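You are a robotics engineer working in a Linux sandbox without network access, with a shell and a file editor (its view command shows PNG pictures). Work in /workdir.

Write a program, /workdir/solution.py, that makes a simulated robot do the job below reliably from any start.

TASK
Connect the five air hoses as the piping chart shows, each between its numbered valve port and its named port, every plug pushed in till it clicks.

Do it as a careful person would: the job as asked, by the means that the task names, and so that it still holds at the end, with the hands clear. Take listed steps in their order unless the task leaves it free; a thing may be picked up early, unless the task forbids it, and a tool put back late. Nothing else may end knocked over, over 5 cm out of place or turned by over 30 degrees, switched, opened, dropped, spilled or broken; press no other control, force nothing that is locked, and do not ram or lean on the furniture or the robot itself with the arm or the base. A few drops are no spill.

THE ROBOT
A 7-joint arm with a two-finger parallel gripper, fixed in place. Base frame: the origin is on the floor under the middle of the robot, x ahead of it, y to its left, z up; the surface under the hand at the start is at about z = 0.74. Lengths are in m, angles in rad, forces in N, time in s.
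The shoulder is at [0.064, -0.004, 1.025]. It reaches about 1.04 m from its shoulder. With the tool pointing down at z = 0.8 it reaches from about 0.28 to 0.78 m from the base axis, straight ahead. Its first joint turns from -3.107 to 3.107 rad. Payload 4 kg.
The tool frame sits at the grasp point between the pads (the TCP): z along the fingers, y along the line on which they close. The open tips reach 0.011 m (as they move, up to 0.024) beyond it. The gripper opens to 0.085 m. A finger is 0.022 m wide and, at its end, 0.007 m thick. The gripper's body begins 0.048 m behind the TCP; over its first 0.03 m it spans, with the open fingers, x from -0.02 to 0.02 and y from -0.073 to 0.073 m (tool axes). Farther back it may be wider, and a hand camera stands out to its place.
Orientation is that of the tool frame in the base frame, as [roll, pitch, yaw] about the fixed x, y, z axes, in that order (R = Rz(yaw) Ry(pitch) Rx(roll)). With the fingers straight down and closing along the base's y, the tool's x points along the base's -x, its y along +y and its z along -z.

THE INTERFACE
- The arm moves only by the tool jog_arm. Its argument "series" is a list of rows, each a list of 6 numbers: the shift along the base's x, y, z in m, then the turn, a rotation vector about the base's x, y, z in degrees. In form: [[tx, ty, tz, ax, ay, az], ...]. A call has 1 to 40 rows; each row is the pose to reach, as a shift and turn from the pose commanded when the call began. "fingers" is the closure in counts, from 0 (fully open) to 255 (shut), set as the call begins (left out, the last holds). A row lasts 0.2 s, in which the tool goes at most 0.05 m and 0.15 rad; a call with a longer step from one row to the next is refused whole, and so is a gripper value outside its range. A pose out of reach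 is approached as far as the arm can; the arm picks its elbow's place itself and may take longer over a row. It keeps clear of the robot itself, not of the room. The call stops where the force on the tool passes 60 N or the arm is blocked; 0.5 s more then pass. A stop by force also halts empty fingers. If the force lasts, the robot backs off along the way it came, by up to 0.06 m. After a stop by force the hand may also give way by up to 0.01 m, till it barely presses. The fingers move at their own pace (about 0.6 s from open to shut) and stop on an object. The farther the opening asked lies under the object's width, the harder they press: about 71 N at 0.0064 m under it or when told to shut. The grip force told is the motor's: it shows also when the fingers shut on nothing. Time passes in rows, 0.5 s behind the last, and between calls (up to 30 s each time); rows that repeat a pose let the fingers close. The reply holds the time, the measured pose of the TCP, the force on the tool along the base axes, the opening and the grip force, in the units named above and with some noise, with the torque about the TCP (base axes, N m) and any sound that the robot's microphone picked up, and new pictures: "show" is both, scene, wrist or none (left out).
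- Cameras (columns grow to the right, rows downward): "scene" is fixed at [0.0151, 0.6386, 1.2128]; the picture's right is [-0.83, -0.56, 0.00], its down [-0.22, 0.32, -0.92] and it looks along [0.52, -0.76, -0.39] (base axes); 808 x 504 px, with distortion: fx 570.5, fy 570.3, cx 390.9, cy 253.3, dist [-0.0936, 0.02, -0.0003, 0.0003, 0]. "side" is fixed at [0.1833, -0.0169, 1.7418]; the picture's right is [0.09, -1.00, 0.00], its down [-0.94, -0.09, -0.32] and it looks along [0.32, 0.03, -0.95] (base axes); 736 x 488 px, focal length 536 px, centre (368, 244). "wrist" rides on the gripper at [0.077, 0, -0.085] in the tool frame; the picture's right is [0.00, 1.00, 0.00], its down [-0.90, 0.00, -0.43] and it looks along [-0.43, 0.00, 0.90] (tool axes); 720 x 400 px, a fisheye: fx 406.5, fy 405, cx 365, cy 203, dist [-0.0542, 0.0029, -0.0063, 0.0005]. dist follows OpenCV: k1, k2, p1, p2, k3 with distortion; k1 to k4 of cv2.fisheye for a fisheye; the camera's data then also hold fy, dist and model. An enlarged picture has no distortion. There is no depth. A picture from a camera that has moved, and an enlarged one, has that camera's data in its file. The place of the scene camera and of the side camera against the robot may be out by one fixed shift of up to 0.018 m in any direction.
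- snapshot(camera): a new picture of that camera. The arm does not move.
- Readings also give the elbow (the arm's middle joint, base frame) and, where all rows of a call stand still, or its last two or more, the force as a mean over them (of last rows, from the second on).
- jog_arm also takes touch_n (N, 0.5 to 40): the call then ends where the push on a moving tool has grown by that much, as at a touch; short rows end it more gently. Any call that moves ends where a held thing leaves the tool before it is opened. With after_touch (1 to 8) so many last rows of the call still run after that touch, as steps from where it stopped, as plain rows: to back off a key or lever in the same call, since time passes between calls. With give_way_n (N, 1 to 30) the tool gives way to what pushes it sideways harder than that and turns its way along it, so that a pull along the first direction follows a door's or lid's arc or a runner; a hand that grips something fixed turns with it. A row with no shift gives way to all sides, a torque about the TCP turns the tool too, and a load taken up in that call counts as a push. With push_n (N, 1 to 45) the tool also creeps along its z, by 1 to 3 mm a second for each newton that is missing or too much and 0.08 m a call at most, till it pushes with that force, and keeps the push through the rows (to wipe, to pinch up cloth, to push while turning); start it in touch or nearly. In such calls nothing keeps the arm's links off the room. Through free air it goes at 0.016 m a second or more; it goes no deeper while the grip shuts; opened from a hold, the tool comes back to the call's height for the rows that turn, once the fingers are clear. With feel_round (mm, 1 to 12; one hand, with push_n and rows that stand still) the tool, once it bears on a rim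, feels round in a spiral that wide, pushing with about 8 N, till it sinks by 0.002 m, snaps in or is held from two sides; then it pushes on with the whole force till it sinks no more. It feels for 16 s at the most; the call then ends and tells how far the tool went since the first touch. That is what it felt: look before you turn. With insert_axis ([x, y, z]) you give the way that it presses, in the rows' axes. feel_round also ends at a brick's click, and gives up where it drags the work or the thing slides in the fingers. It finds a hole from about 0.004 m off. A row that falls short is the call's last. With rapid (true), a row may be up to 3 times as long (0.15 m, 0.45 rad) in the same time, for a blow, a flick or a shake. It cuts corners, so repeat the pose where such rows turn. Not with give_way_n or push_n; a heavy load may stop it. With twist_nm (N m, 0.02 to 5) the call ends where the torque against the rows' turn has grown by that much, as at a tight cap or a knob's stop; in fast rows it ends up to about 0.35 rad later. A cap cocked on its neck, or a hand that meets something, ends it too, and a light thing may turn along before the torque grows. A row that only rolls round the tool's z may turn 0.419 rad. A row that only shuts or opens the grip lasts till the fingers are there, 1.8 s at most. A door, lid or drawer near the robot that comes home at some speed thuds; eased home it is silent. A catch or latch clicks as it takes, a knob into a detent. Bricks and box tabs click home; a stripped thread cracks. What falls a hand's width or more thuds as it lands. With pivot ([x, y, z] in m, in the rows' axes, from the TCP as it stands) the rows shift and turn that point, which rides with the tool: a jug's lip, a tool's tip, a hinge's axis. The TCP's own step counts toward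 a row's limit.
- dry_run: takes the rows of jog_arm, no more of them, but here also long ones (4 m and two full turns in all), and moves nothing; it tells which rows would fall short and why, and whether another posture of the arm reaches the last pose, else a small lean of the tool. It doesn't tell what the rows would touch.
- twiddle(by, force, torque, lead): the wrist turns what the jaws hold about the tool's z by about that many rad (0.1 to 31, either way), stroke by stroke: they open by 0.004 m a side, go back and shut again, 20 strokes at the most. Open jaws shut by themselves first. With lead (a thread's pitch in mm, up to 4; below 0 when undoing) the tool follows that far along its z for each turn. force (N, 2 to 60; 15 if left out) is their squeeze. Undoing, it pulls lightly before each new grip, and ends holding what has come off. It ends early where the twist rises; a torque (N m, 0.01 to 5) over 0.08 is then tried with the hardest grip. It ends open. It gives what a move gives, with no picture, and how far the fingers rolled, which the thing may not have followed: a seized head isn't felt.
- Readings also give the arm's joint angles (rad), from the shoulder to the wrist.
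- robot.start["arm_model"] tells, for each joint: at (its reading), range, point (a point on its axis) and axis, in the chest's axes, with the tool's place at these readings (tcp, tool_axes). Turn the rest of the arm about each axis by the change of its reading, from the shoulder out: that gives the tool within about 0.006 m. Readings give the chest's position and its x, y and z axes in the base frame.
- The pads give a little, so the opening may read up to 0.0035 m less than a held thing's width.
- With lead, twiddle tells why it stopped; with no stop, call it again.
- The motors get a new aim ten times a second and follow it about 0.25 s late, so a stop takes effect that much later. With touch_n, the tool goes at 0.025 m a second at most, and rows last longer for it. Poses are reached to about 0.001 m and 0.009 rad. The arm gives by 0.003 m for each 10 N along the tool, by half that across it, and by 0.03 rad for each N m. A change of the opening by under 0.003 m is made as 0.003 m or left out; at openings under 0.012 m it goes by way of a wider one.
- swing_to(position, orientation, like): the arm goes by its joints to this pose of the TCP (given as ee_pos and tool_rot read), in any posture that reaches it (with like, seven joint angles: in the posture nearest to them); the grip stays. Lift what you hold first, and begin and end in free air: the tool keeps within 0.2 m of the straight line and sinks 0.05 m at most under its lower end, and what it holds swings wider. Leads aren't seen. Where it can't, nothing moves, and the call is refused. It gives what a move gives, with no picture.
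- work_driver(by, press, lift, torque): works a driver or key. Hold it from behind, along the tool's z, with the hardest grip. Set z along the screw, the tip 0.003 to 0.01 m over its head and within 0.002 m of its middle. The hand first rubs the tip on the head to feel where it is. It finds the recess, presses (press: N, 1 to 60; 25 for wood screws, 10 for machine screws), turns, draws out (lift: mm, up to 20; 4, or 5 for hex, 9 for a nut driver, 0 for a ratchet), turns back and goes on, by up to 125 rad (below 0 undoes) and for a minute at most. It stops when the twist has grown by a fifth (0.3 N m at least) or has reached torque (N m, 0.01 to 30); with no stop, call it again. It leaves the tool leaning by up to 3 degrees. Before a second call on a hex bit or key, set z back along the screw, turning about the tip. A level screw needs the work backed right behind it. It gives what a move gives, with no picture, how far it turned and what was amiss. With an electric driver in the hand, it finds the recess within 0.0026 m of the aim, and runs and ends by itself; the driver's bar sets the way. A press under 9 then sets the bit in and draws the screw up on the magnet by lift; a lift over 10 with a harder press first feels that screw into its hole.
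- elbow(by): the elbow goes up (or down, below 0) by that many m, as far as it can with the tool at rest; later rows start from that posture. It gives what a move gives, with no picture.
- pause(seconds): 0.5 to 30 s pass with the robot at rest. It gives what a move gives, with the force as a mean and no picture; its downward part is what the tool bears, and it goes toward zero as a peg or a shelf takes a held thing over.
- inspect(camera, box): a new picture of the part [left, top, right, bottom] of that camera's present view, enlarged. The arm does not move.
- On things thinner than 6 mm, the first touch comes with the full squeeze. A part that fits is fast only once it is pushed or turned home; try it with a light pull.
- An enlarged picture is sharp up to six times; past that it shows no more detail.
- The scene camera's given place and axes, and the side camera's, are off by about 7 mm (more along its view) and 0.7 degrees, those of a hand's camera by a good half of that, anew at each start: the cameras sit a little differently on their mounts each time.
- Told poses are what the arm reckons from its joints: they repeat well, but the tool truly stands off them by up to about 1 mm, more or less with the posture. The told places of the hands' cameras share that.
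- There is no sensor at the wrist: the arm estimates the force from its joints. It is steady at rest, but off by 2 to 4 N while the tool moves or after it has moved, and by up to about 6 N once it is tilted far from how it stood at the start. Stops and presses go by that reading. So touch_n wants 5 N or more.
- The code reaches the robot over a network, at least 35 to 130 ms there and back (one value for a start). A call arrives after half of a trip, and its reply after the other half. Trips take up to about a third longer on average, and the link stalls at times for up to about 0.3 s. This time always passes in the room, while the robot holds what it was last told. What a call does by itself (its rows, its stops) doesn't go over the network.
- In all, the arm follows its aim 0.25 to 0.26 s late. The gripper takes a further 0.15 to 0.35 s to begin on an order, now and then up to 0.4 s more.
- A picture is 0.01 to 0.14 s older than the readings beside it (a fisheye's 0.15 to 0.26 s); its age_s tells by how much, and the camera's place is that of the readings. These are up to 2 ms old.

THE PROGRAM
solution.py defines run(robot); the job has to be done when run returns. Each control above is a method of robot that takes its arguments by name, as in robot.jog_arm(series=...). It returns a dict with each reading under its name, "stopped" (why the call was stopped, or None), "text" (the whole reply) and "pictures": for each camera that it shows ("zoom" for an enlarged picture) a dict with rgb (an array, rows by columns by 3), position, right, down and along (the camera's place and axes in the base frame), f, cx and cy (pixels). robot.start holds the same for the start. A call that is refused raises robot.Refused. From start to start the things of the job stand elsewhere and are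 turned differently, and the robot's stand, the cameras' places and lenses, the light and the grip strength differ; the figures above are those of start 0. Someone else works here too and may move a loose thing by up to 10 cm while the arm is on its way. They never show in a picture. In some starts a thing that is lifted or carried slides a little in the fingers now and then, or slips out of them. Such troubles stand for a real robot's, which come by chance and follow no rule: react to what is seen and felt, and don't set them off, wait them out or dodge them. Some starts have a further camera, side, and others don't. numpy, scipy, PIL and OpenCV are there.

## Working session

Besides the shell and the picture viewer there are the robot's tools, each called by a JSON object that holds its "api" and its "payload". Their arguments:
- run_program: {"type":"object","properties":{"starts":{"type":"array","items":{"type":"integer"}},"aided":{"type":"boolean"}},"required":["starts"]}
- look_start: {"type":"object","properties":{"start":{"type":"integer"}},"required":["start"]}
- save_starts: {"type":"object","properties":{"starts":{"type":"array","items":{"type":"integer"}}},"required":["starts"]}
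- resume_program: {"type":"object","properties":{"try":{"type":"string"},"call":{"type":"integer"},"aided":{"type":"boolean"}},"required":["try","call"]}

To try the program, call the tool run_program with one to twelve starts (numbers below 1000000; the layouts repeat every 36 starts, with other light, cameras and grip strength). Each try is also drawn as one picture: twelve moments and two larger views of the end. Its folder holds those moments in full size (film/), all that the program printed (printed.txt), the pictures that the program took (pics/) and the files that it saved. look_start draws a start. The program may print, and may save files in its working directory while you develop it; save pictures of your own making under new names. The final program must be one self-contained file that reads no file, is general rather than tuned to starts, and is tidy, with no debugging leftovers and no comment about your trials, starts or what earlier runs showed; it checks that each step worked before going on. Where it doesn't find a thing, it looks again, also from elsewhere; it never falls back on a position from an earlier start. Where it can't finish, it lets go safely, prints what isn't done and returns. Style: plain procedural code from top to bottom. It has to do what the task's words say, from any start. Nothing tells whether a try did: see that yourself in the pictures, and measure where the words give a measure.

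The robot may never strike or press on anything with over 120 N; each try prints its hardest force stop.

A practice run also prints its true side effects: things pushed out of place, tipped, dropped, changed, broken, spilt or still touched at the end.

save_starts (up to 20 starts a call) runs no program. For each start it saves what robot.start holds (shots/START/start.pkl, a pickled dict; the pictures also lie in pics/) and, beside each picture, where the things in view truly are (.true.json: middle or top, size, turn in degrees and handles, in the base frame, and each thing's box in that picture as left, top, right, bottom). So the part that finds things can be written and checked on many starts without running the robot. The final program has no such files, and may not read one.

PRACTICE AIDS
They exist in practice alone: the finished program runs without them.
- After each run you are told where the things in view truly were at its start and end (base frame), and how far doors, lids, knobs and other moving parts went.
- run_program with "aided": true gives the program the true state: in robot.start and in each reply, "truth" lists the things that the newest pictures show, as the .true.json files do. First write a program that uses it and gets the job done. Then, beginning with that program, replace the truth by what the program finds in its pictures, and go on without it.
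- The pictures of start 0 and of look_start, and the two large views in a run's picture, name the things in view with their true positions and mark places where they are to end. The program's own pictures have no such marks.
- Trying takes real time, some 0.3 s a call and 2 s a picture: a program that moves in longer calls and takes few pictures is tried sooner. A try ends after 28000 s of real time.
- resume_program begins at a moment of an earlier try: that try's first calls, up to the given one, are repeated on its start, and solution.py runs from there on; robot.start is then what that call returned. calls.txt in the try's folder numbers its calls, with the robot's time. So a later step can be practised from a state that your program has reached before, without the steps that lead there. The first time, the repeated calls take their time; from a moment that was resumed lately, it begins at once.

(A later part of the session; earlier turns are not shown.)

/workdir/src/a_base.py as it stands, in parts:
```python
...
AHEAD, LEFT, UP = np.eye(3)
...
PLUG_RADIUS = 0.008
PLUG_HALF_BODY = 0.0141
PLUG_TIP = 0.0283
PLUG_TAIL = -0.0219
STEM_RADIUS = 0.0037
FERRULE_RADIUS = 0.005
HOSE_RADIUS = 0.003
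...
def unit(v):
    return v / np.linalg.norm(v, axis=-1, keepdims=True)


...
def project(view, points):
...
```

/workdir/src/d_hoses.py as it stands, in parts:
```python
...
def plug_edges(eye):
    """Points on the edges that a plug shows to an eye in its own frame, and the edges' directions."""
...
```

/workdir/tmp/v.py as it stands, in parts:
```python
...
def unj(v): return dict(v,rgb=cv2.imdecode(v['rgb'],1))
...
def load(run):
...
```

```bash
cd /workdir && cat tmp/f1.py tmp/sum.py tmp/s.sh tmp/lib.py; nproc; grep -n -B12 -A6 "push False" runs/012_start30/log.txt | cut -c1-330 | head -90
```

```text
# f1.py run step [indices]
exec(open('tmp/v.py').read().replace("__name__=='__main__'","0"))
D=pickle.load(open(sys.argv[1]+'/dump.pkl','rb'))
F=[f for f in D['fits'] if f[0]==int(sys.argv[2])]
idx=[int(a) for a in sys.argv[3:]] or range(len(F))
ims=[]
for i in idx:
    _,v,m,R,r=F[i];v=unj(v);im=v['rgb'][...,::-1].copy()
    pts,_d=plug_edges(r[1].inv().apply(v['origin']-r[0]))
    raw=im.copy()
    for p in project(v,r[0]+r[1].apply(pts)): cv2.circle(im,(int(p[0]),int(p[1])),1,(0,0,255),-1)
    c=project(v,r[0]+0.005*AHEAD).astype(int);h=int(im.shape[0]*0.42);x0=max(c[0]-h//2-20,0);y0=max(c[1]-h,0)
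    crop=lambda a:cv2.resize(a[y0:y0+2*h,x0:x0+h+40],(330,600))[::-1,::-1]
    ims+=[crop(raw),crop(im)] if len(ims)==0 else [crop(im)]
    print(i,im.shape,'%.2f'%r[2])
cv2.imwrite('tmp/a.png',np.hstack(ims))
# sum.py prefix... : one-screen digest of logs
import sys,re,glob,numpy as np
for d in sorted(sum((glob.glob(f'runs/{p}*') for p in sys.argv[1:]),[])):
    L=open(d+'/log.txt').read().splitlines()
    out=[];seat=[];last=None;notes=[];step=-1;fits=[]
    for l in L:
        if l.startswith('== step'): step=int(l.split()[2])
        elif l.startswith('choice'): out.append(l.split()[1][0]+l.split('port')[1].split()[0])
        elif l.startswith('push'):
            m=re.match(r'push (\w)\w+ max (\d+) cap (\d+)',l);out[-1]+=f":{'' if m[1]=='T' else 'F'}{m[2]}"
        elif l.startswith('grasp'):
            c=float(l.split()[3]);w=float(re.search(r' w ([0-9.]+)',l)[1])
            if c>1: out[-1]+=f'({c:.1f})'
            if 'False' in l or abs(w-0.016)>0.003: notes.append(f'{step}: '+re.sub(' +',' ',l)[:130])
        elif l.startswith('  fit'): last=l;fits.append(float(l.split()[1]))
        elif l.startswith('SEATED'): seat.append((float(last.split()[1]),float(re.search(r'\[\s*(\S+)',last)[1]),'True' in l))
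        elif l.startswith(('DRAW','  !','  dragged','  shift','close None')) or (l.startswith('lined') and 'None' in l) or l.startswith('chart None'): notes.append(f'{step}: '+re.sub(' +',' ',l)[:150])
    s=np.array(seat) if seat else np.zeros((1,3))
    print(d[5:],' '.join(out),'| seat fit>=%.2f x %.1f..%.1f no=%d'%(s[:,0].min(),s[:,1].min(),s[:,1].max(),(s[:,2]==0).sum()),'| surveys',step+1,L[-1][:8])
    for n in notes: print('     ',n)
#!/bin/sh
# short log
grep -vE "^(  fit|  bore|lined|close|  gripcost)" $1/log.txt | sed -E 's/^(push [A-Za-z]+ max [0-9]+ cap [0-9]+).*/\1/; s/np.float64//g; s/ +/ /g' | cut -c1-${2:-170}
import json,cv2,numpy as np
def load(base):
    p=json.load(open(base+'.json'))
    for k in ('position','right','down','along','dist'):
        if k in p: p[k]=np.array(p[k],float)
    p['rgb']=cv2.imread(base+'.png')[:,:,::-1].copy()
    return p
def axes(p): return np.array([p['right'],p['down'],p['along']])
def project(p,X):
    c=(np.asarray(X,float)-p['position'])@axes(p).T
    x,y=c[...,0]/c[...,2],c[...,1]/c[...,2]
    m=p.get('model')
    if m=='fisheye':
        r=np.hypot(x,y)+1e-12; t=np.arctan(r); k=p['dist']
        s=t*(1+k[0]*t**2+k[1]*t**4+k[2]*t**6+k[3]*t**8)/r
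        x,y=x*s,y*s
    elif m:
        k=p['dist']; r2=x*x+y*y; s=1+k[0]*r2+k[1]*r2**2+k[4]*r2**3
        x,y=x*s+2*k[2]*x*y+k[3]*(r2+2*x*x),y*s+k[2]*(r2+2*y*y)+2*k[3]*x*y
    return np.stack([x*p['f']+p['cx'],y*p.get('fy',p['f'])+p['cy']],-1)
def rays(p,uv):
    uv=np.asarray(uv,float).reshape(-1,1,2)
    K=np.array([[p['f'],0,p['cx']],[0,p.get('fy',p['f']),p['cy']],[0,0,1]])
    m=p.get('model')
    if m=='fisheye': n=cv2.fisheye.undistortPoints(uv,K,p['dist'][:4])
    elif m: n=cv2.undistortPoints(uv,K,p['dist'])
    else: n=cv2.undistortPoints(uv,K,None)
    d=np.c_[n.reshape(-1,2),np.ones(len(n))]@axes(p)
    return d/np.linalg.norm(d,axis=1,keepdims=True)
def tri(obs):
    A=np.zeros((3,3));b=np.zeros(3)
    for p,uv in obs:
        d=rays(p,uv)[0];M=np.eye(3)-np.outer(d,d);A+=M;b+=M@p['position']
    X=np.linalg.solve(A,b)
    return X,[np.round(project(p,X)-uv,1) for p,uv in obs]
def onz(p,uv,z):
    d=rays(p,uv);return p['position']+d*((z-p['position'][2])/d[:,2:3])
2
57-
58-== step 5 t 496.8 calls 189 b(-95,192,8 -10° 1.7) b(-81,250,9 -10° 1.6) r(-179,0,9 10° 1.7) r(-161,-57,8 20° 1.5) w(-77,-343,12 -50° 1.6)
59-choice white [ -78.  -344.   752.5] port 9 failures 0
60-  fit 0.61 [-3.3  0.9 -1.1] [-0.2 -1.   2.6]
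61-close (array([-0.9,  2.5, -2.6]), array([2.6, 1. ]))
62-  gripcost 0.00
63-grasp True cost 0.00 lean 0.32 open 0.024 side [0. 0. 0.] slide [ 0. -0.  0.] w 0.0161 dz [ 0.  -0.2  0.5]
64-  fit 0.49 [ 4.1 -0.7 -3. ] [ 0.4  0.2 -0.6]
65-  bore [0.  0.5 0.4]
66-  fit 0.49 [ 1.2  0.3 -0.6] [ 0.4 -0.1 -0.5]
67-  bore [0.  0.7 0.4]
68-lined w 0.0161 (array([-6.5, -0.4, 24.1]), 17.3, 'bore', array([0. , 0.7, 0.4])) q [-1.312, 0.988, -1.044, 1.714, -2.129, -0.756, -0.098]
69:push False max 28 cap 26 -2.6:0,0,0 -0.4:-1,0,0 0.8:0,0,0 3.3:0,0,0 4.7:0,0,0 6.3:-1,0,0 6.3:-6,0,1 6.3:-14,1,3 6.2:-18,1,3 6.3:-24,3,3 6.2:-27,2,1 6.3:-25,3,2 6.3:-26,4,3 6.3:-25,3,3 6.4:0,0,1 lat [-0.5 -0.2]
70-ROLL -0.4
71-  fit 0.42 [ 1.3 -0.5 -0.7] [-1.1  0.7 -0.2]
72-  bore [0.  1.4 0.5]
73-lined w 0.0161 (array([-7.5, -0.9, 25.2]), 18.0, 'bore', array([0. , 1.4, 0.5])) q [-0.906, 0.74, -0.588, 1.99, -1.534, -0.545, -0.864]
74-  ! stopped in row 4: the arm was blocked; the commanded pose is None [ -35.1 -304.8  812.7] [-50.9   6.3  -1.2]
75:push False max 51 cap 38 -3.0:0,0,0 -0.6:0,0,1 1.0:1,0,1 3.5:2,0,1 5.3:1,-1,2 7.3:2,0,1 7.9:-2,1,1 7.9:-7,0,2 7.8:-11,1,1 7.8:-15,3,2 7.8:-19,4,3 7.8:-25,2,4 7.9:-28,2,2 7.9:-33,2,2 7.8:-38,1,2 7.9:-42,2,3 7.9:-44,3,0 8.0:-46,5,1 7.9:-46,4,2 7.9:-47,5,0 8.1:-50,5,2 8.0:-50,5,0 lat [-2.4 -1.1]
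76-ROLL -0.6
77-  fit 0.41 [-0.4 -0.3  0.4] [-0.3  1.6 -0.1]
78-  fit 0.50 [-3.1 -0.3  1.1] [-0.2 -3.  -0.1]
79-  bore [0.  1.4 0.8]
80-  fit 0.49 [-1.8  0.2  1.4] [-0.6  0.7 -0.1]
81-  bore [0.  1.5 0.9]
```

```bash
cd /workdir && for r in runs/012_*; do echo == $r; grep -E "^lined|^  fit|^push|^choice" $r/log.txt | cut -c1-100; done | head -230
```

```text
== runs/012_start0
choice yellow [-36.  136.  749.5] port 0 failures 0
  fit 0.68 [-0.4  1.1 -0.8] [ 0.2 -1.  -3. ]
  fit 0.65 [ 0.9  1.8 -0.8] [-0.6 -0.3  0. ]
lined w 0.016 (array([-3.3,  1.8, 21.7]), 16.9, 'bore', array([0. , 0.3, 0.5])) q [0.143, 0.904, -0.
push True max 25 cap 34 -3.3:0,0,0 -1.3:0,0,1 1.0:-1,-1,1 3.0:-1,-1,1 4.2:-1,0,0 4.8:-4,-1,0 5.9:-7,
choice yellow [-44.  80. 748.] port 2 failures 0
  fit 0.68 [ 0.9 -0.3 -0. ] [ 0.1 -1.3  1.6]
  fit 0.63 [ 1.5  1.8 -0.7] [-0.   0.2 -0.3]
lined w 0.016 (array([-4.3,  1.8, 21.7]), 17.4, 'bore', array([0. , 0.6, 0.7])) q [-0.251, 0.754, -0
push True max 15 cap 48 -3.2:0,0,0 -1.3:0,0,1 1.1:0,0,1 2.5:1,0,0 4.2:0,0,0 5.6:-2,1,0 6.6:-3,2,1 9.
choice red [ -52. -146.  748.] port 8 failures 0
  fit 0.63 [-0.8  0.7  1.2] [ 0.  -1.   3.5]
  fit 0.66 [ 1.2  1.6 -0.4] [ 0.1 -0.4  0.1]
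lined w 0.016 (array([-3.6,  1.6, 21.6]), 16.8, 'bore', array([0. , 0.3, 0.8])) q [-1.021, 0.892, -0
push False max 30 cap 27 -2.4:0,0,0 -0.9:0,0,0 1.6:-1,2,1 3.1:-1,2,0 4.7:-4,1,1 4.9:-5,1,0 5.6:-8,1,
  fit 0.61 [ 0.1  0.2 -0.2] [ 0.4 -0.   0. ]
lined w 0.016 (array([-3.7,  1.8, 21.7]), 16.7, 'bore', array([ 0. ,  0.5, -0.2])) q [-0.567, 0.738,
push True max 32 cap 39 -2.3:0,0,0 -0.9:0,0,0 1.7:0,-1,0 3.2:0,0,-1 4.6:-1,-1,-2 5.0:-3,-2,-1 5.5:-5
choice red [ -98. -102.  748.] port 4 failures 0
  fit 0.62 [-0.9 -0.   1. ] [ 0.4 -1.2  1.7]
  fit 0.63 [ 1.5  1.6 -0.9] [-0.  -0.1  0.1]
lined w 0.016 (array([-3.3,  1.6, 21.8]), 17.1, 'bore', array([0. , 0.4, 0.6])) q [-0.431, 0.716, -0
push True max 16 cap 39 -3.0:0,0,0 -0.9:0,1,0 1.3:0,1,-1 3.3:1,1,-2 4.3:-1,0,-3 5.6:-1,0,-3 6.9:-4,0
choice white [ -58.  -280.   749.5] port 6 failures 0
  fit 0.65 [-0.5 -0.   0. ] [ 0.2 -0.8  4.8]
  fit 0.55 [ 1.5  1.5 -0.8] [-0.  -0.2 -0. ]
lined w 0.016 (array([-4.7,  1.5, 21.9]), 16.9, 'bore', array([0. , 0.5, 0.8])) q [-0.768, 0.817, -0
push True max 16 cap 34 -3.2:0,0,0 -1.6:0,0,0 0.2:-1,1,0 2.5:1,0,0 3.9:0,1,-2 5.3:-2,1,-1 6.5:-5,0,0
choice white [ -64.  -336.   749.5] port 9 failures 0
  fit 0.64 [-1.8  0.3 -0.3] [-0.2 -0.8  2.4]
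  fit 0.57 [ 1.7  1.5 -0.6] [ 0.2 -0.1 -0.3]
lined w 0.016 (array([-3.5,  1.5, 22.3]), 17.1, 'bore', array([0. , 0.7, 0.8])) q [-1.168, 1.009, -0
push True max 19 cap 26 -2.9:0,0,0 -1.1:0,1,-1 1.0:0,0,0 3.1:0,0,-2 4.7:-1,1,-4 5.9:-3,2,-3 6.6:-6,2
choice green [-66. -32. 748.] port 7 failures 0
  fit 0.55 [-0.7  0.9  0.7] [ 0.2 -1.4  0.2]
  fit 0.65 [ 0.6  1.7 -0.6] [ 0.1  0.5 -0.1]
lined w 0.016 (array([-2.9,  1.7, 22.1]), 17.6, 'bore', array([0. , 0.4, 0.7])) q [-0.965, 0.881, -0
push True max 28 cap 29 -2.6:0,0,0 -1.0:0,0,0 0.9:0,0,0 2.8:0,0,0 4.2:-1,1,0 4.7:-3,1,0 5.2:-6,0,0 6
choice green [-42.   28.  749.5] port 5 failures 0
  fit 0.64 [-0.8  0.1 -0.6] [ 0.3 -1.1 -0.3]
  fit 0.55 [ 0.7  1.4 -0.1] [0.1 0.2 0.5]
lined w 0.016 (array([-10.3,   1.4,  27.2]), 25.9, 'bore', array([0. , 0.2, 0.5])) q [-0.597, 0.698,
push True max 25 cap 81 -3.1:0,0,0 -1.2:0,0,0 1.0:-2,0,0 2.6:-1,-1,0 4.1:-2,0,0 5.0:-4,0,0 5.6:-6,1,
choice blue [-58.  222.  749.5] port 3 failures 0
  fit 0.62 [-0.2  0.4  0.1] [ 0.2 -0.6 -4.9]
  fit 0.60 [ 1.3  1.7 -1. ] [-0.2 -0.6 -0. ]
lined w 0.016 (array([-3.9,  1.7, 21.8]), 16.6, 'bore', array([0. , 0.5, 0.5])) q [-0.401, 0.771, -0
push True max 21 cap 49 -3.0:0,0,0 -1.6:0,-1,0 1.1:1,-1,0 2.8:0,-2,-1 4.4:-1,-1,-1 5.3:-3,0,0 6.1:-5
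choice blue [-34.  280.  749.5] port 1 failures 0
  fit 0.45 [-0.8  0.4 -0. ] [ 0.3 -0.7  0.4]
  fit 0.43 [ 0.4 -0.2 -2. ] [41.6 -1.1  0.2]
  fit 0.38 [ 4.7 -0.6  0.9] [43.1 -6.3  0.6]
  fit 0.52 [-0.4  0.4  0.2] [ 0.2 -0.8  0.6]
choice blue [-80. 340. 748.] port 1 failures 0
  fit 0.65 [-1.3 -0.9  1.2] [-0.3 -1.2 -0.1]
  fit 0.62 [ 1.2  1.6 -1.2] [-0.2 -0.3  0.2]
lined w 0.016 (array([-3.5,  1.6, 22.6]), 16.8, 'bore', array([0. , 0.4, 0.7])) q [0.087, 0.73, -0.5
push True max 17 cap 49 -3.1:0,0,0 -1.1:-1,0,0 0.9:0,0,-1 3.3:0,0,-2 4.0:-2,1,-2 5.7:0,2,-4 6.9:-2,2
  fit 0.53 [0.9 0.6 0.2] [-1.4 -0.9 -0.1]
  fit 0.49 [1.9 0.7 0.3] [-0.1 -2.2 -0.2]
  fit 0.54 [1.  0.7 0. ] [-0.  -1.3 -0.1]
  fit 0.47 [1.7 0.6 0.5] [-0.8 -3.9 -0.8]
  fit 0.43 [1.2 0.5 0.7] [ 0.2 -5.   0.4]
  fit 0.49 [1.8 0.5 0.4] [ 0.5 -1.6  0.5]
  fit 0.50 [0.9 0.3 0.2] [ 0.  -1.2  0.4]
  fit 0.50 [1.7 0.8 0.4] [-0.  -3.9 -0.3]
  fit 0.44 [1.2 0.9 0.6] [22.4 -4.3  0.1]
  fit 0.52 [0.9 0.8 0.2] [ 0.  -0.9 -0.3]
== runs/012_start23
choice green [ -48. -150.  748.] port 7 failures 0
  fit 0.63 [-1.   1.6  1.2] [ 0.1 -1.2 -0.9]
  fit 0.62 [0.2 0.6 0.6] [-0.8  0.1 -0.3]
lined w 0.016 (array([-3.4,  0.6, 20.1]), 17.3, 'bore', array([0. , 0.4, 0.8])) q [-0.806, 0.75, -0.
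push True max 18 cap 41 -2.5:0,0,0 -0.9:0,0,0 0.5:0,0,0 3.0:0,1,0 5.2:-2,0,1 6.0:-4,0,0 6.8:-5,0,2 9
choice green [-36. -90. 748.] port 5 failures 0
  fit 0.65 [-0.6  1.1  1.2] [-0.1 -1.2 -0.9]
  fit 0.60 [-0.2  0.7 -0.7] [ 0.1 -3.2 -0.2]
  fit 0.61 [ 0.5  0.1 -0. ] [ 0.2 -0.1 -0.1]
lined w 0.016 (array([-2.9,  0.7, 22. ]), 13.9, 'bore', array([0. , 0.3, 0.7])) q [-0.391, 0.7, -0.7
push True max 21 cap 49 -2.7:0,0,0 -1.4:0,0,0 1.1:1,0,1 2.7:1,0,1 4.7:0,0,0 5.6:-2,0,0 6.1:-5,0,0 9.
choice white [ -92.  -258.   749.5] port 6 failures 0
  fit 0.63 [0.7 1.4 0.8] [ 0.1 -0.8  4.2]
  fit 0.55 [ 0.7  0.5 -0.3] [-0.2  0.2 -0.4]
lined w 0.016 (array([-3.7,  0.5, 20. ]), 17.4, 'bore', array([0. , 0.2, 0.5])) q [-0.213, 0.567, -0
push True max 23 cap 37 -2.3:0,0,0 -1.1:0,0,0 1.4:0,0,0 3.7:0,0,-1 4.4:0,0,-2 5.5:-3,0,-1 6.2:-5,0,-
choice white [ -72.  -314.   752.5] port 9 failures 0
  fit 0.65 [-1.2  1.5 -2.1] [-0.  -0.5  0. ]
  fit 0.54 [ 1.2  0.2 -0.7] [-0.5 -0.4 -0.4]
lined w 0.016 (array([-3.5,  0.2, 20.4]), 16.8, 'bore', array([0. , 0.4, 0.6])) q [-1.215, 0.977, -1
push True max 24 cap 29 -3.3:0,0,0 -0.8:0,0,0 0.8:-1,0,0 3.0:0,0,1 4.6:-1,0,0 5.4:-4,0,0 5.9:-5,-1,0
choice blue [-36. 288. 751.] port 3 failures 0
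  fit 0.63 [-0.2  0.6 -0.9] [-0.1 -0.9  0.3]
  fit 0.60 [ 0.7  0.4 -0.6] [-0.5 -0.2  0. ]
lined w 0.016 (array([-3. ,  0.4, 20.8]), 17.0, 'bore', array([0. , 0.4, 0.6])) q [-0.126, 0.719, -0
push True max 18 cap 43 -2.9:0,0,0 -1.0:0,0,0 1.3:1,0,0 2.6:1,0,0 4.3:1,0,0 5.7:-1,0,-1 6.4:-3,0,0 1
choice blue [-72.  336.  749.5] port 1 failures 0
  fit 0.65 [-1.6 -0.3  0.7] [ 0.  -0.7 -1. ]
  fit 0.59 [1.  0.5 0.1] [-0.5 -0.3  0.1]
lined w 0.016 (array([-3.4,  0.5, 19.8]), 16.9, 'bore', array([0. , 0.5, 0.5])) q [0.253, 0.785, -0.
push True max 16 cap 38 -3.1:0,0,0 -0.5:0,0,0 1.8:0,0,1 3.0:0,0,0 5.0:-1,-1,0 5.9:-3,-2,0 6.6:-5,-3,
choice red [-174.   -4.  748.] port 4 failures 0
  fit 0.61 [ 0.4 -0.2  1.9] [ 0.5 -0.7  5.3]
  fit 0.62 [ 1.3  0.7 -0.4] [-0.4 -0.3 -0.1]
lined w 0.016 (array([-3.1,  0.7, 18.6]), 8.3, 'bore', array([0. , 0.5, 0.7])) q [-0.243, 0.737, -0.
push True max 15 cap 43 -2.5:0,0,0 -1.0:0,0,0 1.0:0,0,0 3.0:0,0,0 4.7:0,0,0 5.7:-1,0,0 6.6:-4,0,0 10
choice red [-134.   -88.   749.5] port 8 failures 0
  fit 0.64 [-0.8  2.1  0.7] [ 0.  -0.8  3. ]
  fit 0.63 [ 1.3  0.5 -0.4] [-0.3 -0.5 -0.4]
lined w 0.016 (array([-3.6,  0.5, 20.7]), 16.7, 'bore', array([0. , 0.3, 0.7])) q [-0.948, 0.792, -0
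push True max 41 cap 34 -2.5:0,0,0 -1.0:-1,0,0 1.4:0,0,-1 3.5:-1,0,0 4.6:-2,1,0 5.3:-5,1,0 5.8:-7,2,
choice yellow [-68.  118.  749.5] port 2 failures 0
  fit 0.67 [-0.5  0.1  0.6] [ 0.1 -0.9 -6.8]
  fit 0.63 [ 1.1  0.5 -0. ] [-0.3  0.2 -0.1]
lined w 0.016 (array([-3.9,  0.5, 20.4]), 17.3, 'bore', array([0. , 0.5, 0.6])) q [0.014, 0.731, -0.
push True max 20 cap 41 -3.2:0,0,0 -1.0:0,0,1 0.7:0,0,1 3.2:0,0,1 4.0:-1,1,0 5.7:-3,0,-1 6.9:-4,0,0 
choice yellow [-68. 168. 748.] port 0 failures 0
  fit 0.67 [-0.1  2.4  0.5] [ 0.5 -1.7 -2.5]
  fit 0.65 [4.7 0.3 0.7] [-0.5  0.9 -0.6]
lined w 0.016 (array([-7.6,  0.3, 21.5]), 18.1, 'bore', array([0. , 0.2, 0.7])) q [0.433, 0.897, -0.
push True max 16 cap 33 -2.9:0,0,0 -0.7:0,0,0 0.4:0,0,0 3.2:-1,0,0 4.2:-2,0,0 5.0:-5,0,-1 5.7:-6,0,0
  fit 0.55 [1.7 0.3 0.1] [-0.1 -1.4  0.1]
  fit 0.51 [0.2 0.7 0.2] [ 0.1 -1.1 -0.2]
  fit 0.55 [ 1.9  0.5 -0.4] [ 0.5 -1.4 -0.2]
  fit 0.47 [2.1 0.3 0.3] [-0.  -4.2 -0.2]
  fit 0.48 [2.3 0.5 0.3] [ 0.  -3.7  0.1]
  fit 0.48 [1.8 0.2 0.3] [ 0.1 -4.   0.2]
  fit 0.50 [1.2 0.3 0.1] [-0.4 -0.9  0.2]
  fit 0.51 [1.  0.4 0.2] [-0.2 -1.1 -0.1]
  fit 0.55 [1.7 0.5 0.4] [ 0.  -1.9 -0.1]
  fit 0.52 [1.3 0.7 0.2] [ 0.3 -0.5 -0.2]
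== runs/012_start30
choice yellow [-104.  130.  748.] port 0 failures 0
  fit 0.66 [0.  2.5 2. ] [ 0.2 -1.5 -4.8]
  fit 0.63 [ 1.2 -0.7  0.1] [-0.2  0.1 -0.2]
lined w 0.0161 (array([-3.3, -0.7, 20.3]), 17.2, 'bore', array([0. , 0.1, 0.5])) q [0.136, 0.864, -0
push True max 20 cap 33 -3.4:0,0,0 -1.3:0,3,0 0.7:0,3,0 2.9:0,2,0 4.8:-1,1,0 6.2:-3,2,-2 7.2:-7,0,0 
choice yellow [-78.   76.  749.5] port 2 failures 0
  fit 0.67 [-0.6  0.9  1. ] [-0.  -1.7 -2.1]
  fit 0.63 [-0.4 -0.8  0.1] [-0.2  0.7 -0.4]
lined w 0.0161 (array([-1.9, -0.8, 20.2]), 17.9, 'bore', array([0. , 0.3, 0.3])) q [-0.298, 0.707, -
push True max 14 cap 47 -3.1:0,0,0 -0.9:0,1,0 0.4:0,2,0 2.7:0,1,0 4.5:-1,0,-1 5.5:-4,3,0 6.3:-5,2,0 
choice green [-82. -84. 751.] port 7 failures 0
  fit 0.62 [-0.   1.8  0.1] [ 0.2 -1.1  1.9]
  fit 0.65 [ 0.9 -0.8 -0.8] [-0.2  0.2 -0.2]
lined w 0.0161 (array([-3.8, -0.8, 20.5]), 17.3, 'bore', array([0. , 0.3, 0.2])) q [-1.063, 0.827, -
push True max 28 cap 30 -3.7:0,0,0 -1.3:0,0,0 0.4:-1,-1,1 2.6:0,-1,1 4.5:-2,0,0 5.0:-4,0,0 5.8:-5,0,
choice green [-98.  -24.  749.5] port 5 failures 0
  fit 0.62 [-1.   0.7  1.1] [ 0.3 -1.4  0.1]
  fit 0.60 [ 0.7 -0.9 -0.1] [-0.2  0.3 -0.2]
lined w 0.0161 (array([-3.5, -0.9, 20.1]), 17.5, 'bore', array([0. , 0.2, 0.5])) q [-0.693, 0.71, -0
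push True max 20 cap 46 -3.1:0,0,0 -1.9:0,0,0 0.3:0,0,0 2.3:0,0,0 3.5:-2,1,0 5.6:-4,0,0 6.2:-6,-2,0 
choice white [ -72.  -286.   752.5] port 6 failures 0
  fit 0.64 [-0.9  1.3 -0.6] [ 0.1 -0.9  1.8]
  fit 0.56 [ 1.1 -0.6 -0.9] [-0.2 -0.  -0.3]
lined w 0.0161 (array([-4.3, -0.6, 20.2]), 17.2, 'bore', array([0. , 0.3, 0.7])) q [-0.944, 0.869, -
push True max 22 cap 42 -3.7:0,0,0 -1.6:-1,1,1 0.7:-1,1,-1 2.0:-4,0,0 4.3:-3,0,0 5.2:-5,0,0 5.9:-8,0
choice white [ -78.  -344.   752.5] port 9 failures 0
  fit 0.61 [-3.3  0.9 -1.1] [-0.2 -1.   2.6]
  fit 0.49 [ 4.1 -0.7 -3. ] [ 0.4  0.2 -0.6]
  fit 0.49 [ 1.2  0.3 -0.6] [ 0.4 -0.1 -0.5]
lined w 0.0161 (array([-6.5, -0.4, 24.1]), 17.3, 'bore', array([0. , 0.7, 0.4])) q [-1.312, 0.988, -
push False max 28 cap 26 -2.6:0,0,0 -0.4:-1,0,0 0.8:0,0,0 3.3:0,0,0 4.7:0,0,0 6.3:-1,0,0 6.3:-6,0,1 
  fit 0.42 [ 1.3 -0.5 -0.7] [-1.1  0.7 -0.2]
lined w 0.0161 (array([-7.5, -0.9, 25.2]), 18.0, 'bore', array([0. , 1.4, 0.5])) q [-0.906, 0.74, -0
push False max 51 cap 38 -3.0:0,0,0 -0.6:0,0,1 1.0:1,0,1 3.5:2,0,1 5.3:1,-1,2 7.3:2,0,1 7.9:-2,1,1 7
  fit 0.41 [-0.4 -0.3  0.4] [-0.3  1.6 -0.1]
  fit 0.50 [-3.1 -0.3  1.1] [-0.2 -3.  -0.1]
  fit 0.49 [-1.8  0.2  1.4] [-0.6  0.7 -0.1]
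lined w 0.0161 (array([-3.5, -1. , 21.3]), 15.7, 'bore', array([0. , 1.5, 0.9])) q [-0.768, 0.805, -
push True max 25 cap 40 -3.0:0,0,0 -0.5:0,0,1 1.2:-1,-1,1 3.4:1,0,3 4.2:0,0,0 4.6:-2,-2,0 6.8:-3,-2,
choice blue [-96.  192.  749.5] port 3 failures 0
  fit 0.62 [-1.3  1.3  1.4] [ 0.3 -1.6 -3.5]
  fit 0.60 [-0.3 -0.6 -0.2] [-0.1  0.1 -0.2]
lined w 0.0161 (array([-2.5, -0.6, 19.3]), 17.3, 'bore', array([0. , 0.3, 0.6])) q [-0.386, 0.677, -
push True max 19 cap 54 -2.9:0,0,0 -0.9:0,0,0 1.0:0,0,0 2.3:-2,0,0 4.3:-4,-1,-1 5.1:-6,-1,-1 6.2:-7,
choice blue [-70.  254.  749.5] port 1 failures 0
  fit 0.62 [-1.4  2.2  1.2] [-0.  -1.2  1.7]
  fit 0.62 [ 2.1 -0.9 -1. ] [ 0.2 -3.3 -0.1]
  fit 0.62 [-0.3  0.5 -0.2] [-0.   0.2 -0.3]
lined w 0.0161 (array([-4.1, -0.4, 21.5]), 14.1, 'bore', array([0. , 0.3, 0.5])) q [-0.017, 0.721, -
push True max 19 cap 42 -3.2:0,0,0 -1.4:0,-1,1 0.9:0,0,0 3.0:0,0,0 5.1:0,0,-1 5.6:-3,0,0 6.5:-5,0,-1
choice red [-180.     0.   749.5] port 4 failures 0
  fit 0.62 [-0.1  2.2  1.4] [ 0.2 -1.4 -2.3]
  fit 0.62 [ 0.7 -0.7 -0.4] [-0.4  0.  -0.1]
lined w 0.0161 (array([-3.6, -0.7, 17.8]), 8.6, 'bore', array([0. , 0.2, 0.7])) q [-0.513, 0.731, -0
push True max 22 cap 35 -3.0:0,0,0 -0.9:0,-1,0 1.5:0,0,0 3.1:-2,-1,0 4.7:-3,0,0 5.1:-4,0,-1 6.0:-6,0
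choice red [-162.  -58.  751.] port 8 failures 0
  fit 0.57 [-1.1 -0.9  0.1] [ 0.4 -1.2 -2.6]
  fit 0.63 [ 0.4 -0.6  0.1] [ 0.3  0.1 -0.3]
lined w 0.0161 (array([-2.9, -0.6, 19.2]), 17.3, 'bore', array([0. , 0.5, 0.4])) q [-0.323, 0.635, 0
push True max 23 cap 52 -3.6:0,0,0 -1.5:0,0,0 0.8:0,0,1 2.1:0,0,0 4.0:-1,1,1 4.8:-3,1,0 5.1:-6,2,0 6
  fit 0.53 [ 1.3 -0.   0.2] [-0.4 -1.3  0.3]
  fit 0.50 [1.9 0.5 0.1] [ 0.6 -1.7 -0.1]
  fit 0.52 [1.6 0.3 0.4] [ 0.  -4.   0.3]
  fit 0.48 [1.8 0.6 0.4] [ 0.1 -3.5 -0.7]
  fit 0.49 [1.7 0.2 0.3] [-0.5 -3.8  0. ]
  fit 0.47 [1.4 0.4 0.5] [ 0.4 -4.1  0.3]
  fit 0.50 [1.1 0.4 0.2] [-0.2 -1.4  0.3]
  fit 0.49 [1.7 0.7 0.4] [-0.1 -4.6 -0.1]
  fit 0.55 [2.  0.6 0.3] [ 0.1 -1.5 -0.3]
  fit 0.47 [1.4 0.9 0.1] [10.6 -0.7 -0.8]
== runs/012_start33
choice yellow [-42.  90. 748.] port 2 failures 0
  fit 0.67 [-0.7  2.  -0. ] [ 0.  -1.4 -0.4]
  fit 0.65 [ 0.8  0.3 -0.5] [ 0.   0.6 -0.1]
lined w 0.0161 (array([-3.7,  0.3, 21.6]), 17.7, 'bore', array([0. , 0.9, 0.3])) q [0.538, 0.77, -0.
push True max 14 cap 33 -3.2:0,0,0 -0.9:0,0,0 1.1:-1,0,0 2.9:-1,0,0 4.8:-2,2,-1 5.9:-3,2,-2 8.3:-3,2
choice yellow [-40. 152. 748.] port 0 failures 0
  fit 0.66 [ 0.3  2.7 -0. ] [ 0.3 -1.5 -4.7]
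  fit 0.64 [ 1.2  0.  -0.9] [ 0.3  0.5 -0.2]
lined w 0.0161 (array([-3.5,  0. , 21.6]), 17.7, 'bore', array([0. , 1.1, 0.5])) q [0.955, 0.843, -0
push True max 14 cap 46 -3.0:0,0,0 -0.7:0,0,0 1.1:0,0,0 3.1:0,0,1 5.0:-1,2,0 6.5:-3,1,1 8.5:-3,1,0 1
choice green [-106.  -34.  748.] port 7 failures 0
  fit 0.61 [-0.3  0.9  0.7] [ 0.2 -1.2  1. ]
  fit 0.67 [ 1.   0.  -0.9] [ 0.6  0.4 -0. ]
lined w 0.0161 (array([-3.2,  0. , 21.7]), 17.5, 'bore', array([0. , 0.5, 0.4])) q [-0.047, 0.916, -
push False max 26 cap 26 -3.2:0,0,0 -1.1:0,0,0 1.2:0,0,0 3.3:0,1,0 4.0:-1,1,1 5.0:-3,2,0 5.6:-7,3,1 
  fit 0.60 [ 0.9 -0.  -0.4] [ 0.3 -0.3 -0.2]
lined w 0.0161 (array([-4. , -0. , 22.4]), 17.3, 'bore', array([0. , 0.4, 0.5])) q [0.421, 0.778, -0
push True max 21 cap 30 -3.0:0,0,0 -0.5:0,0,-1 1.6:0,0,0 3.2:0,0,0 5.3:0,-1,0 5.8:-2,0,0 6.1:-5,0,0 
choice green [-86.  24. 748.] port 5 failures 0
  fit 0.63 [0.4 0.1 0.4] [ 0.1 -1.   2.2]
  fit 0.62 [ 1.7  0.1 -0.7] [-0.2  0.1  0.2]
lined w 0.0161 (array([-4.4,  0.1, 21.8]), 17.3, 'bore', array([0. , 0.5, 0.7])) q [0.304, 0.773, -0
push True max 14 cap 26 -3.0:0,0,0 -1.0:1,0,0 0.5:1,-1,-1 2.9:1,0,-1 4.7:0,0,-1 6.0:-1,0,-2 8.2:-4,0
choice blue [-54. 256. 748.] port 3 failures 0
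  fit 0.64 [-1.5  1.8  0.3] [-0.1 -1.2 -1.4]
  fit 0.55 [0.7 0.3 0.1] [0.4 0.7 0.1]
lined w 0.0161 (array([-3.1,  0.3, 22.6]), 26.5, 'bore', array([0. , 0.9, 0.5])) q [0.419, 0.74, -0.
```

```bash
cd /workdir && cat tmp/v.py | head -30; cat > tmp/g1.py <<'E'
exec(open('tmp/v.py').read().replace("__name__=='__main__'","0"))
D=pickle.load(open('runs/012_start30/dump.pkl','rb'))
F=[f for f in D['fits'] if f[0]==5]
ims=[]
for i in (1,6):
    _,v,m,R,r=F[i];v=unj(v);im=v['rgb'][...,::-1].copy()
    print(im.shape)
    pts,_d=plug_edges(r[1].inv().apply(v['origin']-r[0]))
    raw=im.copy()
    for p in project(v,r[0]+r[1].apply(pts)): cv2.circle(im,(int(p[0]),int(p[1])),1,(0,0,255),-1)
    c=project(v,r[0]+0.003*AHEAD).astype(int);h=int(im.shape[0]*0.42);x0=max(c[0]-h//2,0);y0=max(c[1]-h,0)
    crop=lambda a:cv2.resize(a[y0:y0+2*h,x0:x0+h],(400,800))[::-1,::-1]
    ims+=[crop(raw),crop(im)]
cv2.imwrite('tmp/a.png',np.hstack(ims))
E
python tmp/g1.py
```

```text
# v.py rundir [steps]  -> tmp/a.png maps per step
import sys,pickle,types
exec(''.join(open('src/'+f).read() for f in ('a_base.py','b_ports.py','c_chart.py','d_hoses.py','e_plan.py')))
BGR={'yellow':(0,220,255),'blue':(255,120,0),'red':(0,0,255),'green':(0,200,0),'white':(255,255,255)}
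def unj(v): return dict(v,rgb=cv2.imdecode(v['rgb'],1))
START=types.SimpleNamespace(start=pickle.load(open('shots/0/start.pkl','rb')))
def load(run):
    D=pickle.load(open(run+'/dump.pkl','rb'))
    for S in D['steps']:
        job=S['job'];job['robot']=START;job['dice']=np.random.default_rng(0)
        if isinstance(job['ports'],dict):
            n=list(job['ports']);job['chart']={c:tuple(n.index(p) for p in v) for c,v in job['chart'].items()}
            job['connected']=[n.index(p) for p in job['connected']];job['ports']=np.array(list(job['ports'].values()))
            if 'choice' in S: S['choice']=(S['choice'][0],n.index(S['choice'][1]))
        for p in S['plugs']: p.setdefault('pitch',0.0);p.setdefault('failures',0)
    return D
def draw_map(hoses,plugs,ports=None,k=1.1,choice=None,label=''):
    im=np.zeros((int(0.33/CELL*k)+8,int(0.92/CELL*k),3),np.uint8)
    px=lambda p:(int((0.46-p[1])/CELL*k),int(-p[0]/CELL*k)+8)
    A=sorted([(p[2],px(p),c) for c,P in hoses.items() for p in P])
    for z,q,c in A: cv2.rectangle(im,q,(q[0]+1,q[1]+1),tuple(float(j*min(1,0.4+(z-0.74)*14)) for j in BGR[c]),-1)
    for p in plugs: cv2.arrowedLine(im,px(p['middle']),px(p['middle']+0.03*heading(p['yaw'])),(255,0,255),1)
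    if ports is not None:
        for m in ports: cv2.circle(im,px(m),3,(160,160,160),1)
    if choice: cv2.line(im,px(choice[0]['middle']),px(ports[choice[1]]),(255,255,0),1)
    cv2.putText(im,label,(3,im.shape[0]-5),0,.5,(255,255,255),1)
    im[:,-1]=90;im[-1]=90
    return im
def grid(ims,c):
    while len(ims)%c: ims.append(ims[0]*0)
(720, 720, 3)
(720, 720, 3)
```

View /workdir/tmp/a.png

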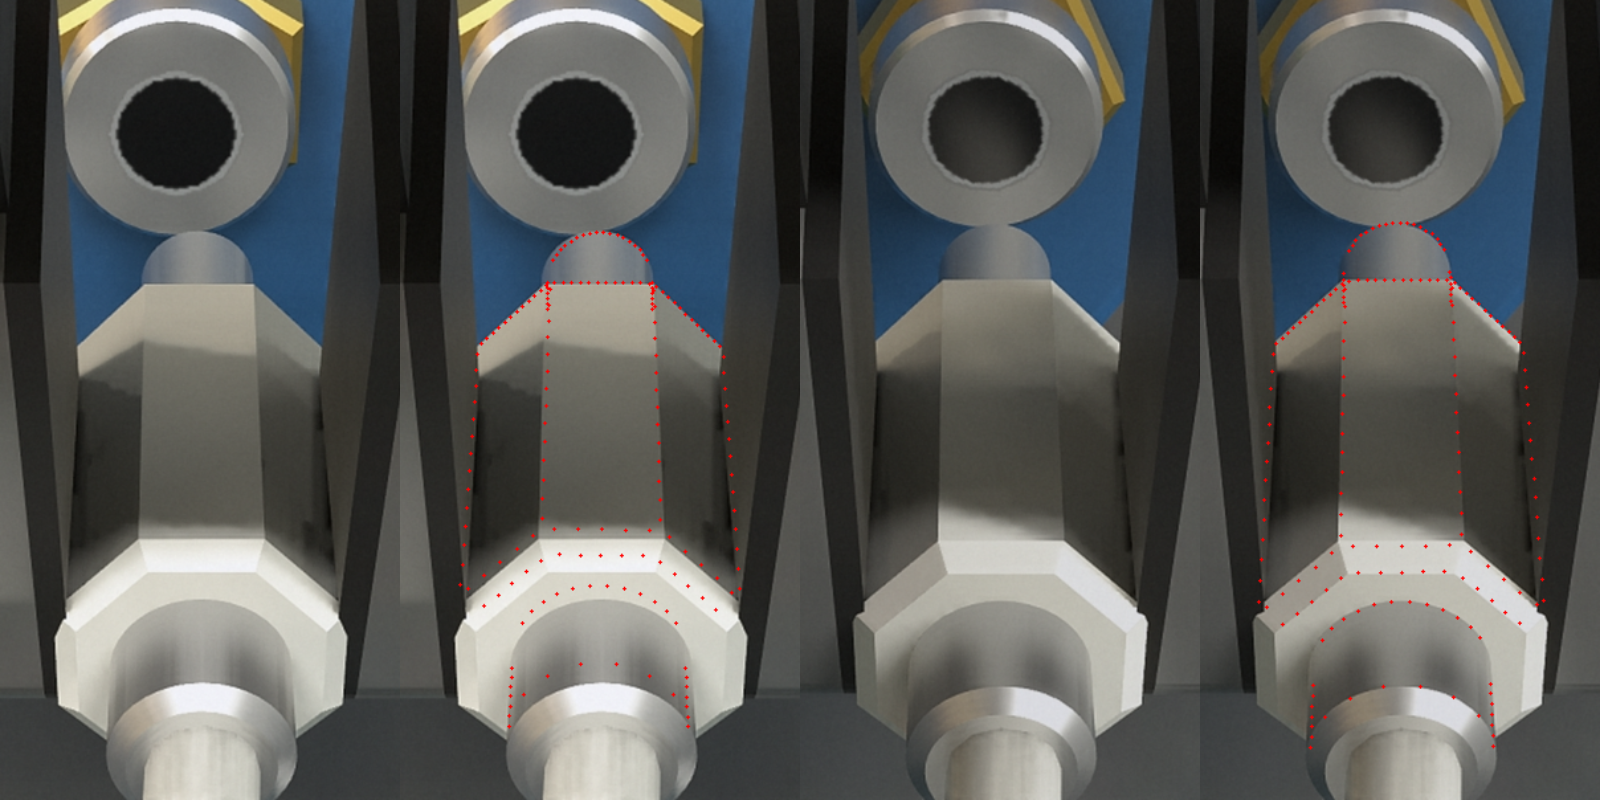

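```bash
cd /workdir && cat > tmp/g2.py <<'E'
# dataset of fits
exec(open('tmp/v.py').read().replace("__name__=='__main__'","0"))
import glob
data=[]
for run in sorted(glob.glob('runs/012_*')+glob.glob('runs/009_*')+glob.glob('runs/010_*')):
    try: D=pickle.load(open(run+'/dump.pkl','rb'))
    except Exception as e: print(run,e);continue
    n={}
    for step,v,m,R,r in D.get('fits',[]):
        eye=R.inv().apply(v['origin']-m)
        d=np.linalg.norm(eye)
        kind='hand' if (d<0.16 and m[2]>0.78) else ('seat' if m[2]>0.785 and abs(m[0]+PLUG_HALF_BODY)<1e-6 else 'table')
        n[kind]=n.get(kind,0)+1
        ch=D['steps'][step].get('choice')
        data.append(dict(run=run[5:],step=step,v=v,m=m,R=R,r=r,kind=kind,colour=ch[0]['colour'] if ch else None))
    print(run,n)
pickle.dump(data,open('tmp/fits.pkl','wb'))
E
python tmp/g2.py; ls -la tmp/fits.pkl
```

```text
runs/009_start0 {'table': 10, 'hand': 10}
runs/009_start1 {'table': 12, 'hand': 10}
runs/009_start26 {'table': 12, 'hand': 10}
runs/009_start30 {'table': 20, 'hand': 10}
runs/009_start33 {'table': 10, 'hand': 11}
runs/009_start7 {'table': 10, 'hand': 12}
runs/010_start0 [Errno 2] No such file or directory: 'runs/010_start0/dump.pkl'
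runs/012_start0 {'table': 14, 'hand': 11, 'seat': 10}
runs/012_start23 {'table': 10, 'hand': 11, 'seat': 10}
runs/012_start30 {'table': 10, 'hand': 16, 'seat': 10}
runs/012_start33 {'table': 10, 'hand': 11, 'seat': 10}
runs/012_start35 {'table': 20, 'hand': 14, 'seat': 10}
runs/012_start5 {'table': 10, 'hand': 11, 'seat': 10}
-rw-r--r-- 1 agent agent 190519904 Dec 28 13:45 tmp/fits.pkl
```

```bash
cd /workdir && cat > tmp/g3.py <<'E'
exec(open('tmp/v.py').read().replace("__name__=='__main__'","0"))
old_edges=plug_edges
def new_edges(eye):
    bevel = 0.001
    ring = PLUG_HALF_BODY - bevel
    normals = np.array([[0, np.cos(a), np.sin(a)] for a in np.arange(8) * np.pi / 4])
    corners = unit(normals + np.roll(normals, 1, 0)) / np.cos(np.pi / 8)
    lines = []
    for corner, following in zip(corners, np.roll(corners, 1, 0)):
        lines.append((PLUG_RADIUS * corner - ring * AHEAD, PLUG_RADIUS * corner + ring * AHEAD, 12))
        for along, radius, count in ((ring, PLUG_RADIUS, 10), (-ring, PLUG_RADIUS, 6), (-PLUG_HALF_BODY, PLUG_RADIUS - bevel, 6)):
            lines.append((radius * corner + along * AHEAD, radius * following + along * AHEAD, count))
    near = unit(eye * [0, 1, 1])
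    side = np.cross(AHEAD, near)
    for sign in (-1, 1):
        lines.append((sign * STEM_RADIUS * side + 0.023 * AHEAD, sign * STEM_RADIUS * side + (PLUG_TIP - bevel) * AHEAD, 6))
        lines.append((sign * FERRULE_RADIUS * side - 0.015 * AHEAD, sign * FERRULE_RADIUS * side + (PLUG_TAIL + bevel) * AHEAD, 10))
    arc = np.array([np.cos(a) * near + np.sin(a) * side for a in np.linspace(-1.4, 1.4, 8)])
    for along, radius, count in ((PLUG_TIP - bevel, STEM_RADIUS, 3), (-PLUG_HALF_BODY, FERRULE_RADIUS, 3), (PLUG_TAIL + bevel, FERRULE_RADIUS, 3), (PLUG_TAIL, FERRULE_RADIUS-bevel, 2)):
        lines += [(radius * a + along * AHEAD, radius * b + along * AHEAD, count) for a, b in zip(arc, arc[1:])]
    points = np.array([a + (b - a) * (k + 0.5) / count for a, b, count in lines for k in range(count)])
    directions = np.array([unit(b - a) for a, b, count in lines for _ in range(count)])
    sight = points + np.linspace(0.001, 0.03, 30)[:, None, None] * unit(eye - points)
    girth = np.interp(sight[..., 0], [PLUG_TAIL, PLUG_TAIL + bevel, -PLUG_HALF_BODY, -ring, ring, PLUG_HALF_BODY], [HOSE_RADIUS, FERRULE_RADIUS, FERRULE_RADIUS, PLUG_RADIUS, PLUG_RADIUS, 0])
    shown = (np.abs(sight @ normals.T).max(-1) > girth - 0.0004).all(0)
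    return points[shown], directions[shown]
data=pickle.load(open('tmp/fits.pkl','rb'))
def overlay(d,edges,r=None,size=(300,600)):
    r=r or d['r'];v=unj(d['v']);im=v['rgb'][...,::-1].copy()
    pts,_d=edges(r[1].inv().apply(v['origin']-r[0]))
    for p in project(v,r[0]+r[1].apply(pts)): cv2.circle(im,(int(p[0]),int(p[1])),1,(0,0,255),-1)
    c=project(v,r[0]).astype(int);h=int(im.shape[0]*0.42);x0=max(c[0]-h//2,0);y0=max(c[1]-h,0)
    return cv2.resize(im[y0:y0+2*h,x0:x0+h],size)[::-1,::-1]
if __name__=='__main__':
    H=[d for d in data if d['kind']=='hand'];T=[d for d in data if d['kind']=='table'];S=[d for d in data if d['kind']=='seat']
    cv2.imwrite('tmp/a.png',np.hstack([overlay(d,new_edges,size=(400,800)) for d in (H[0],[h for h in H if h['run']=='012_start30' and h['step']==5][-1],T[3],S[4])]))
E
python tmp/g3.py
```

```text
(no output)
```

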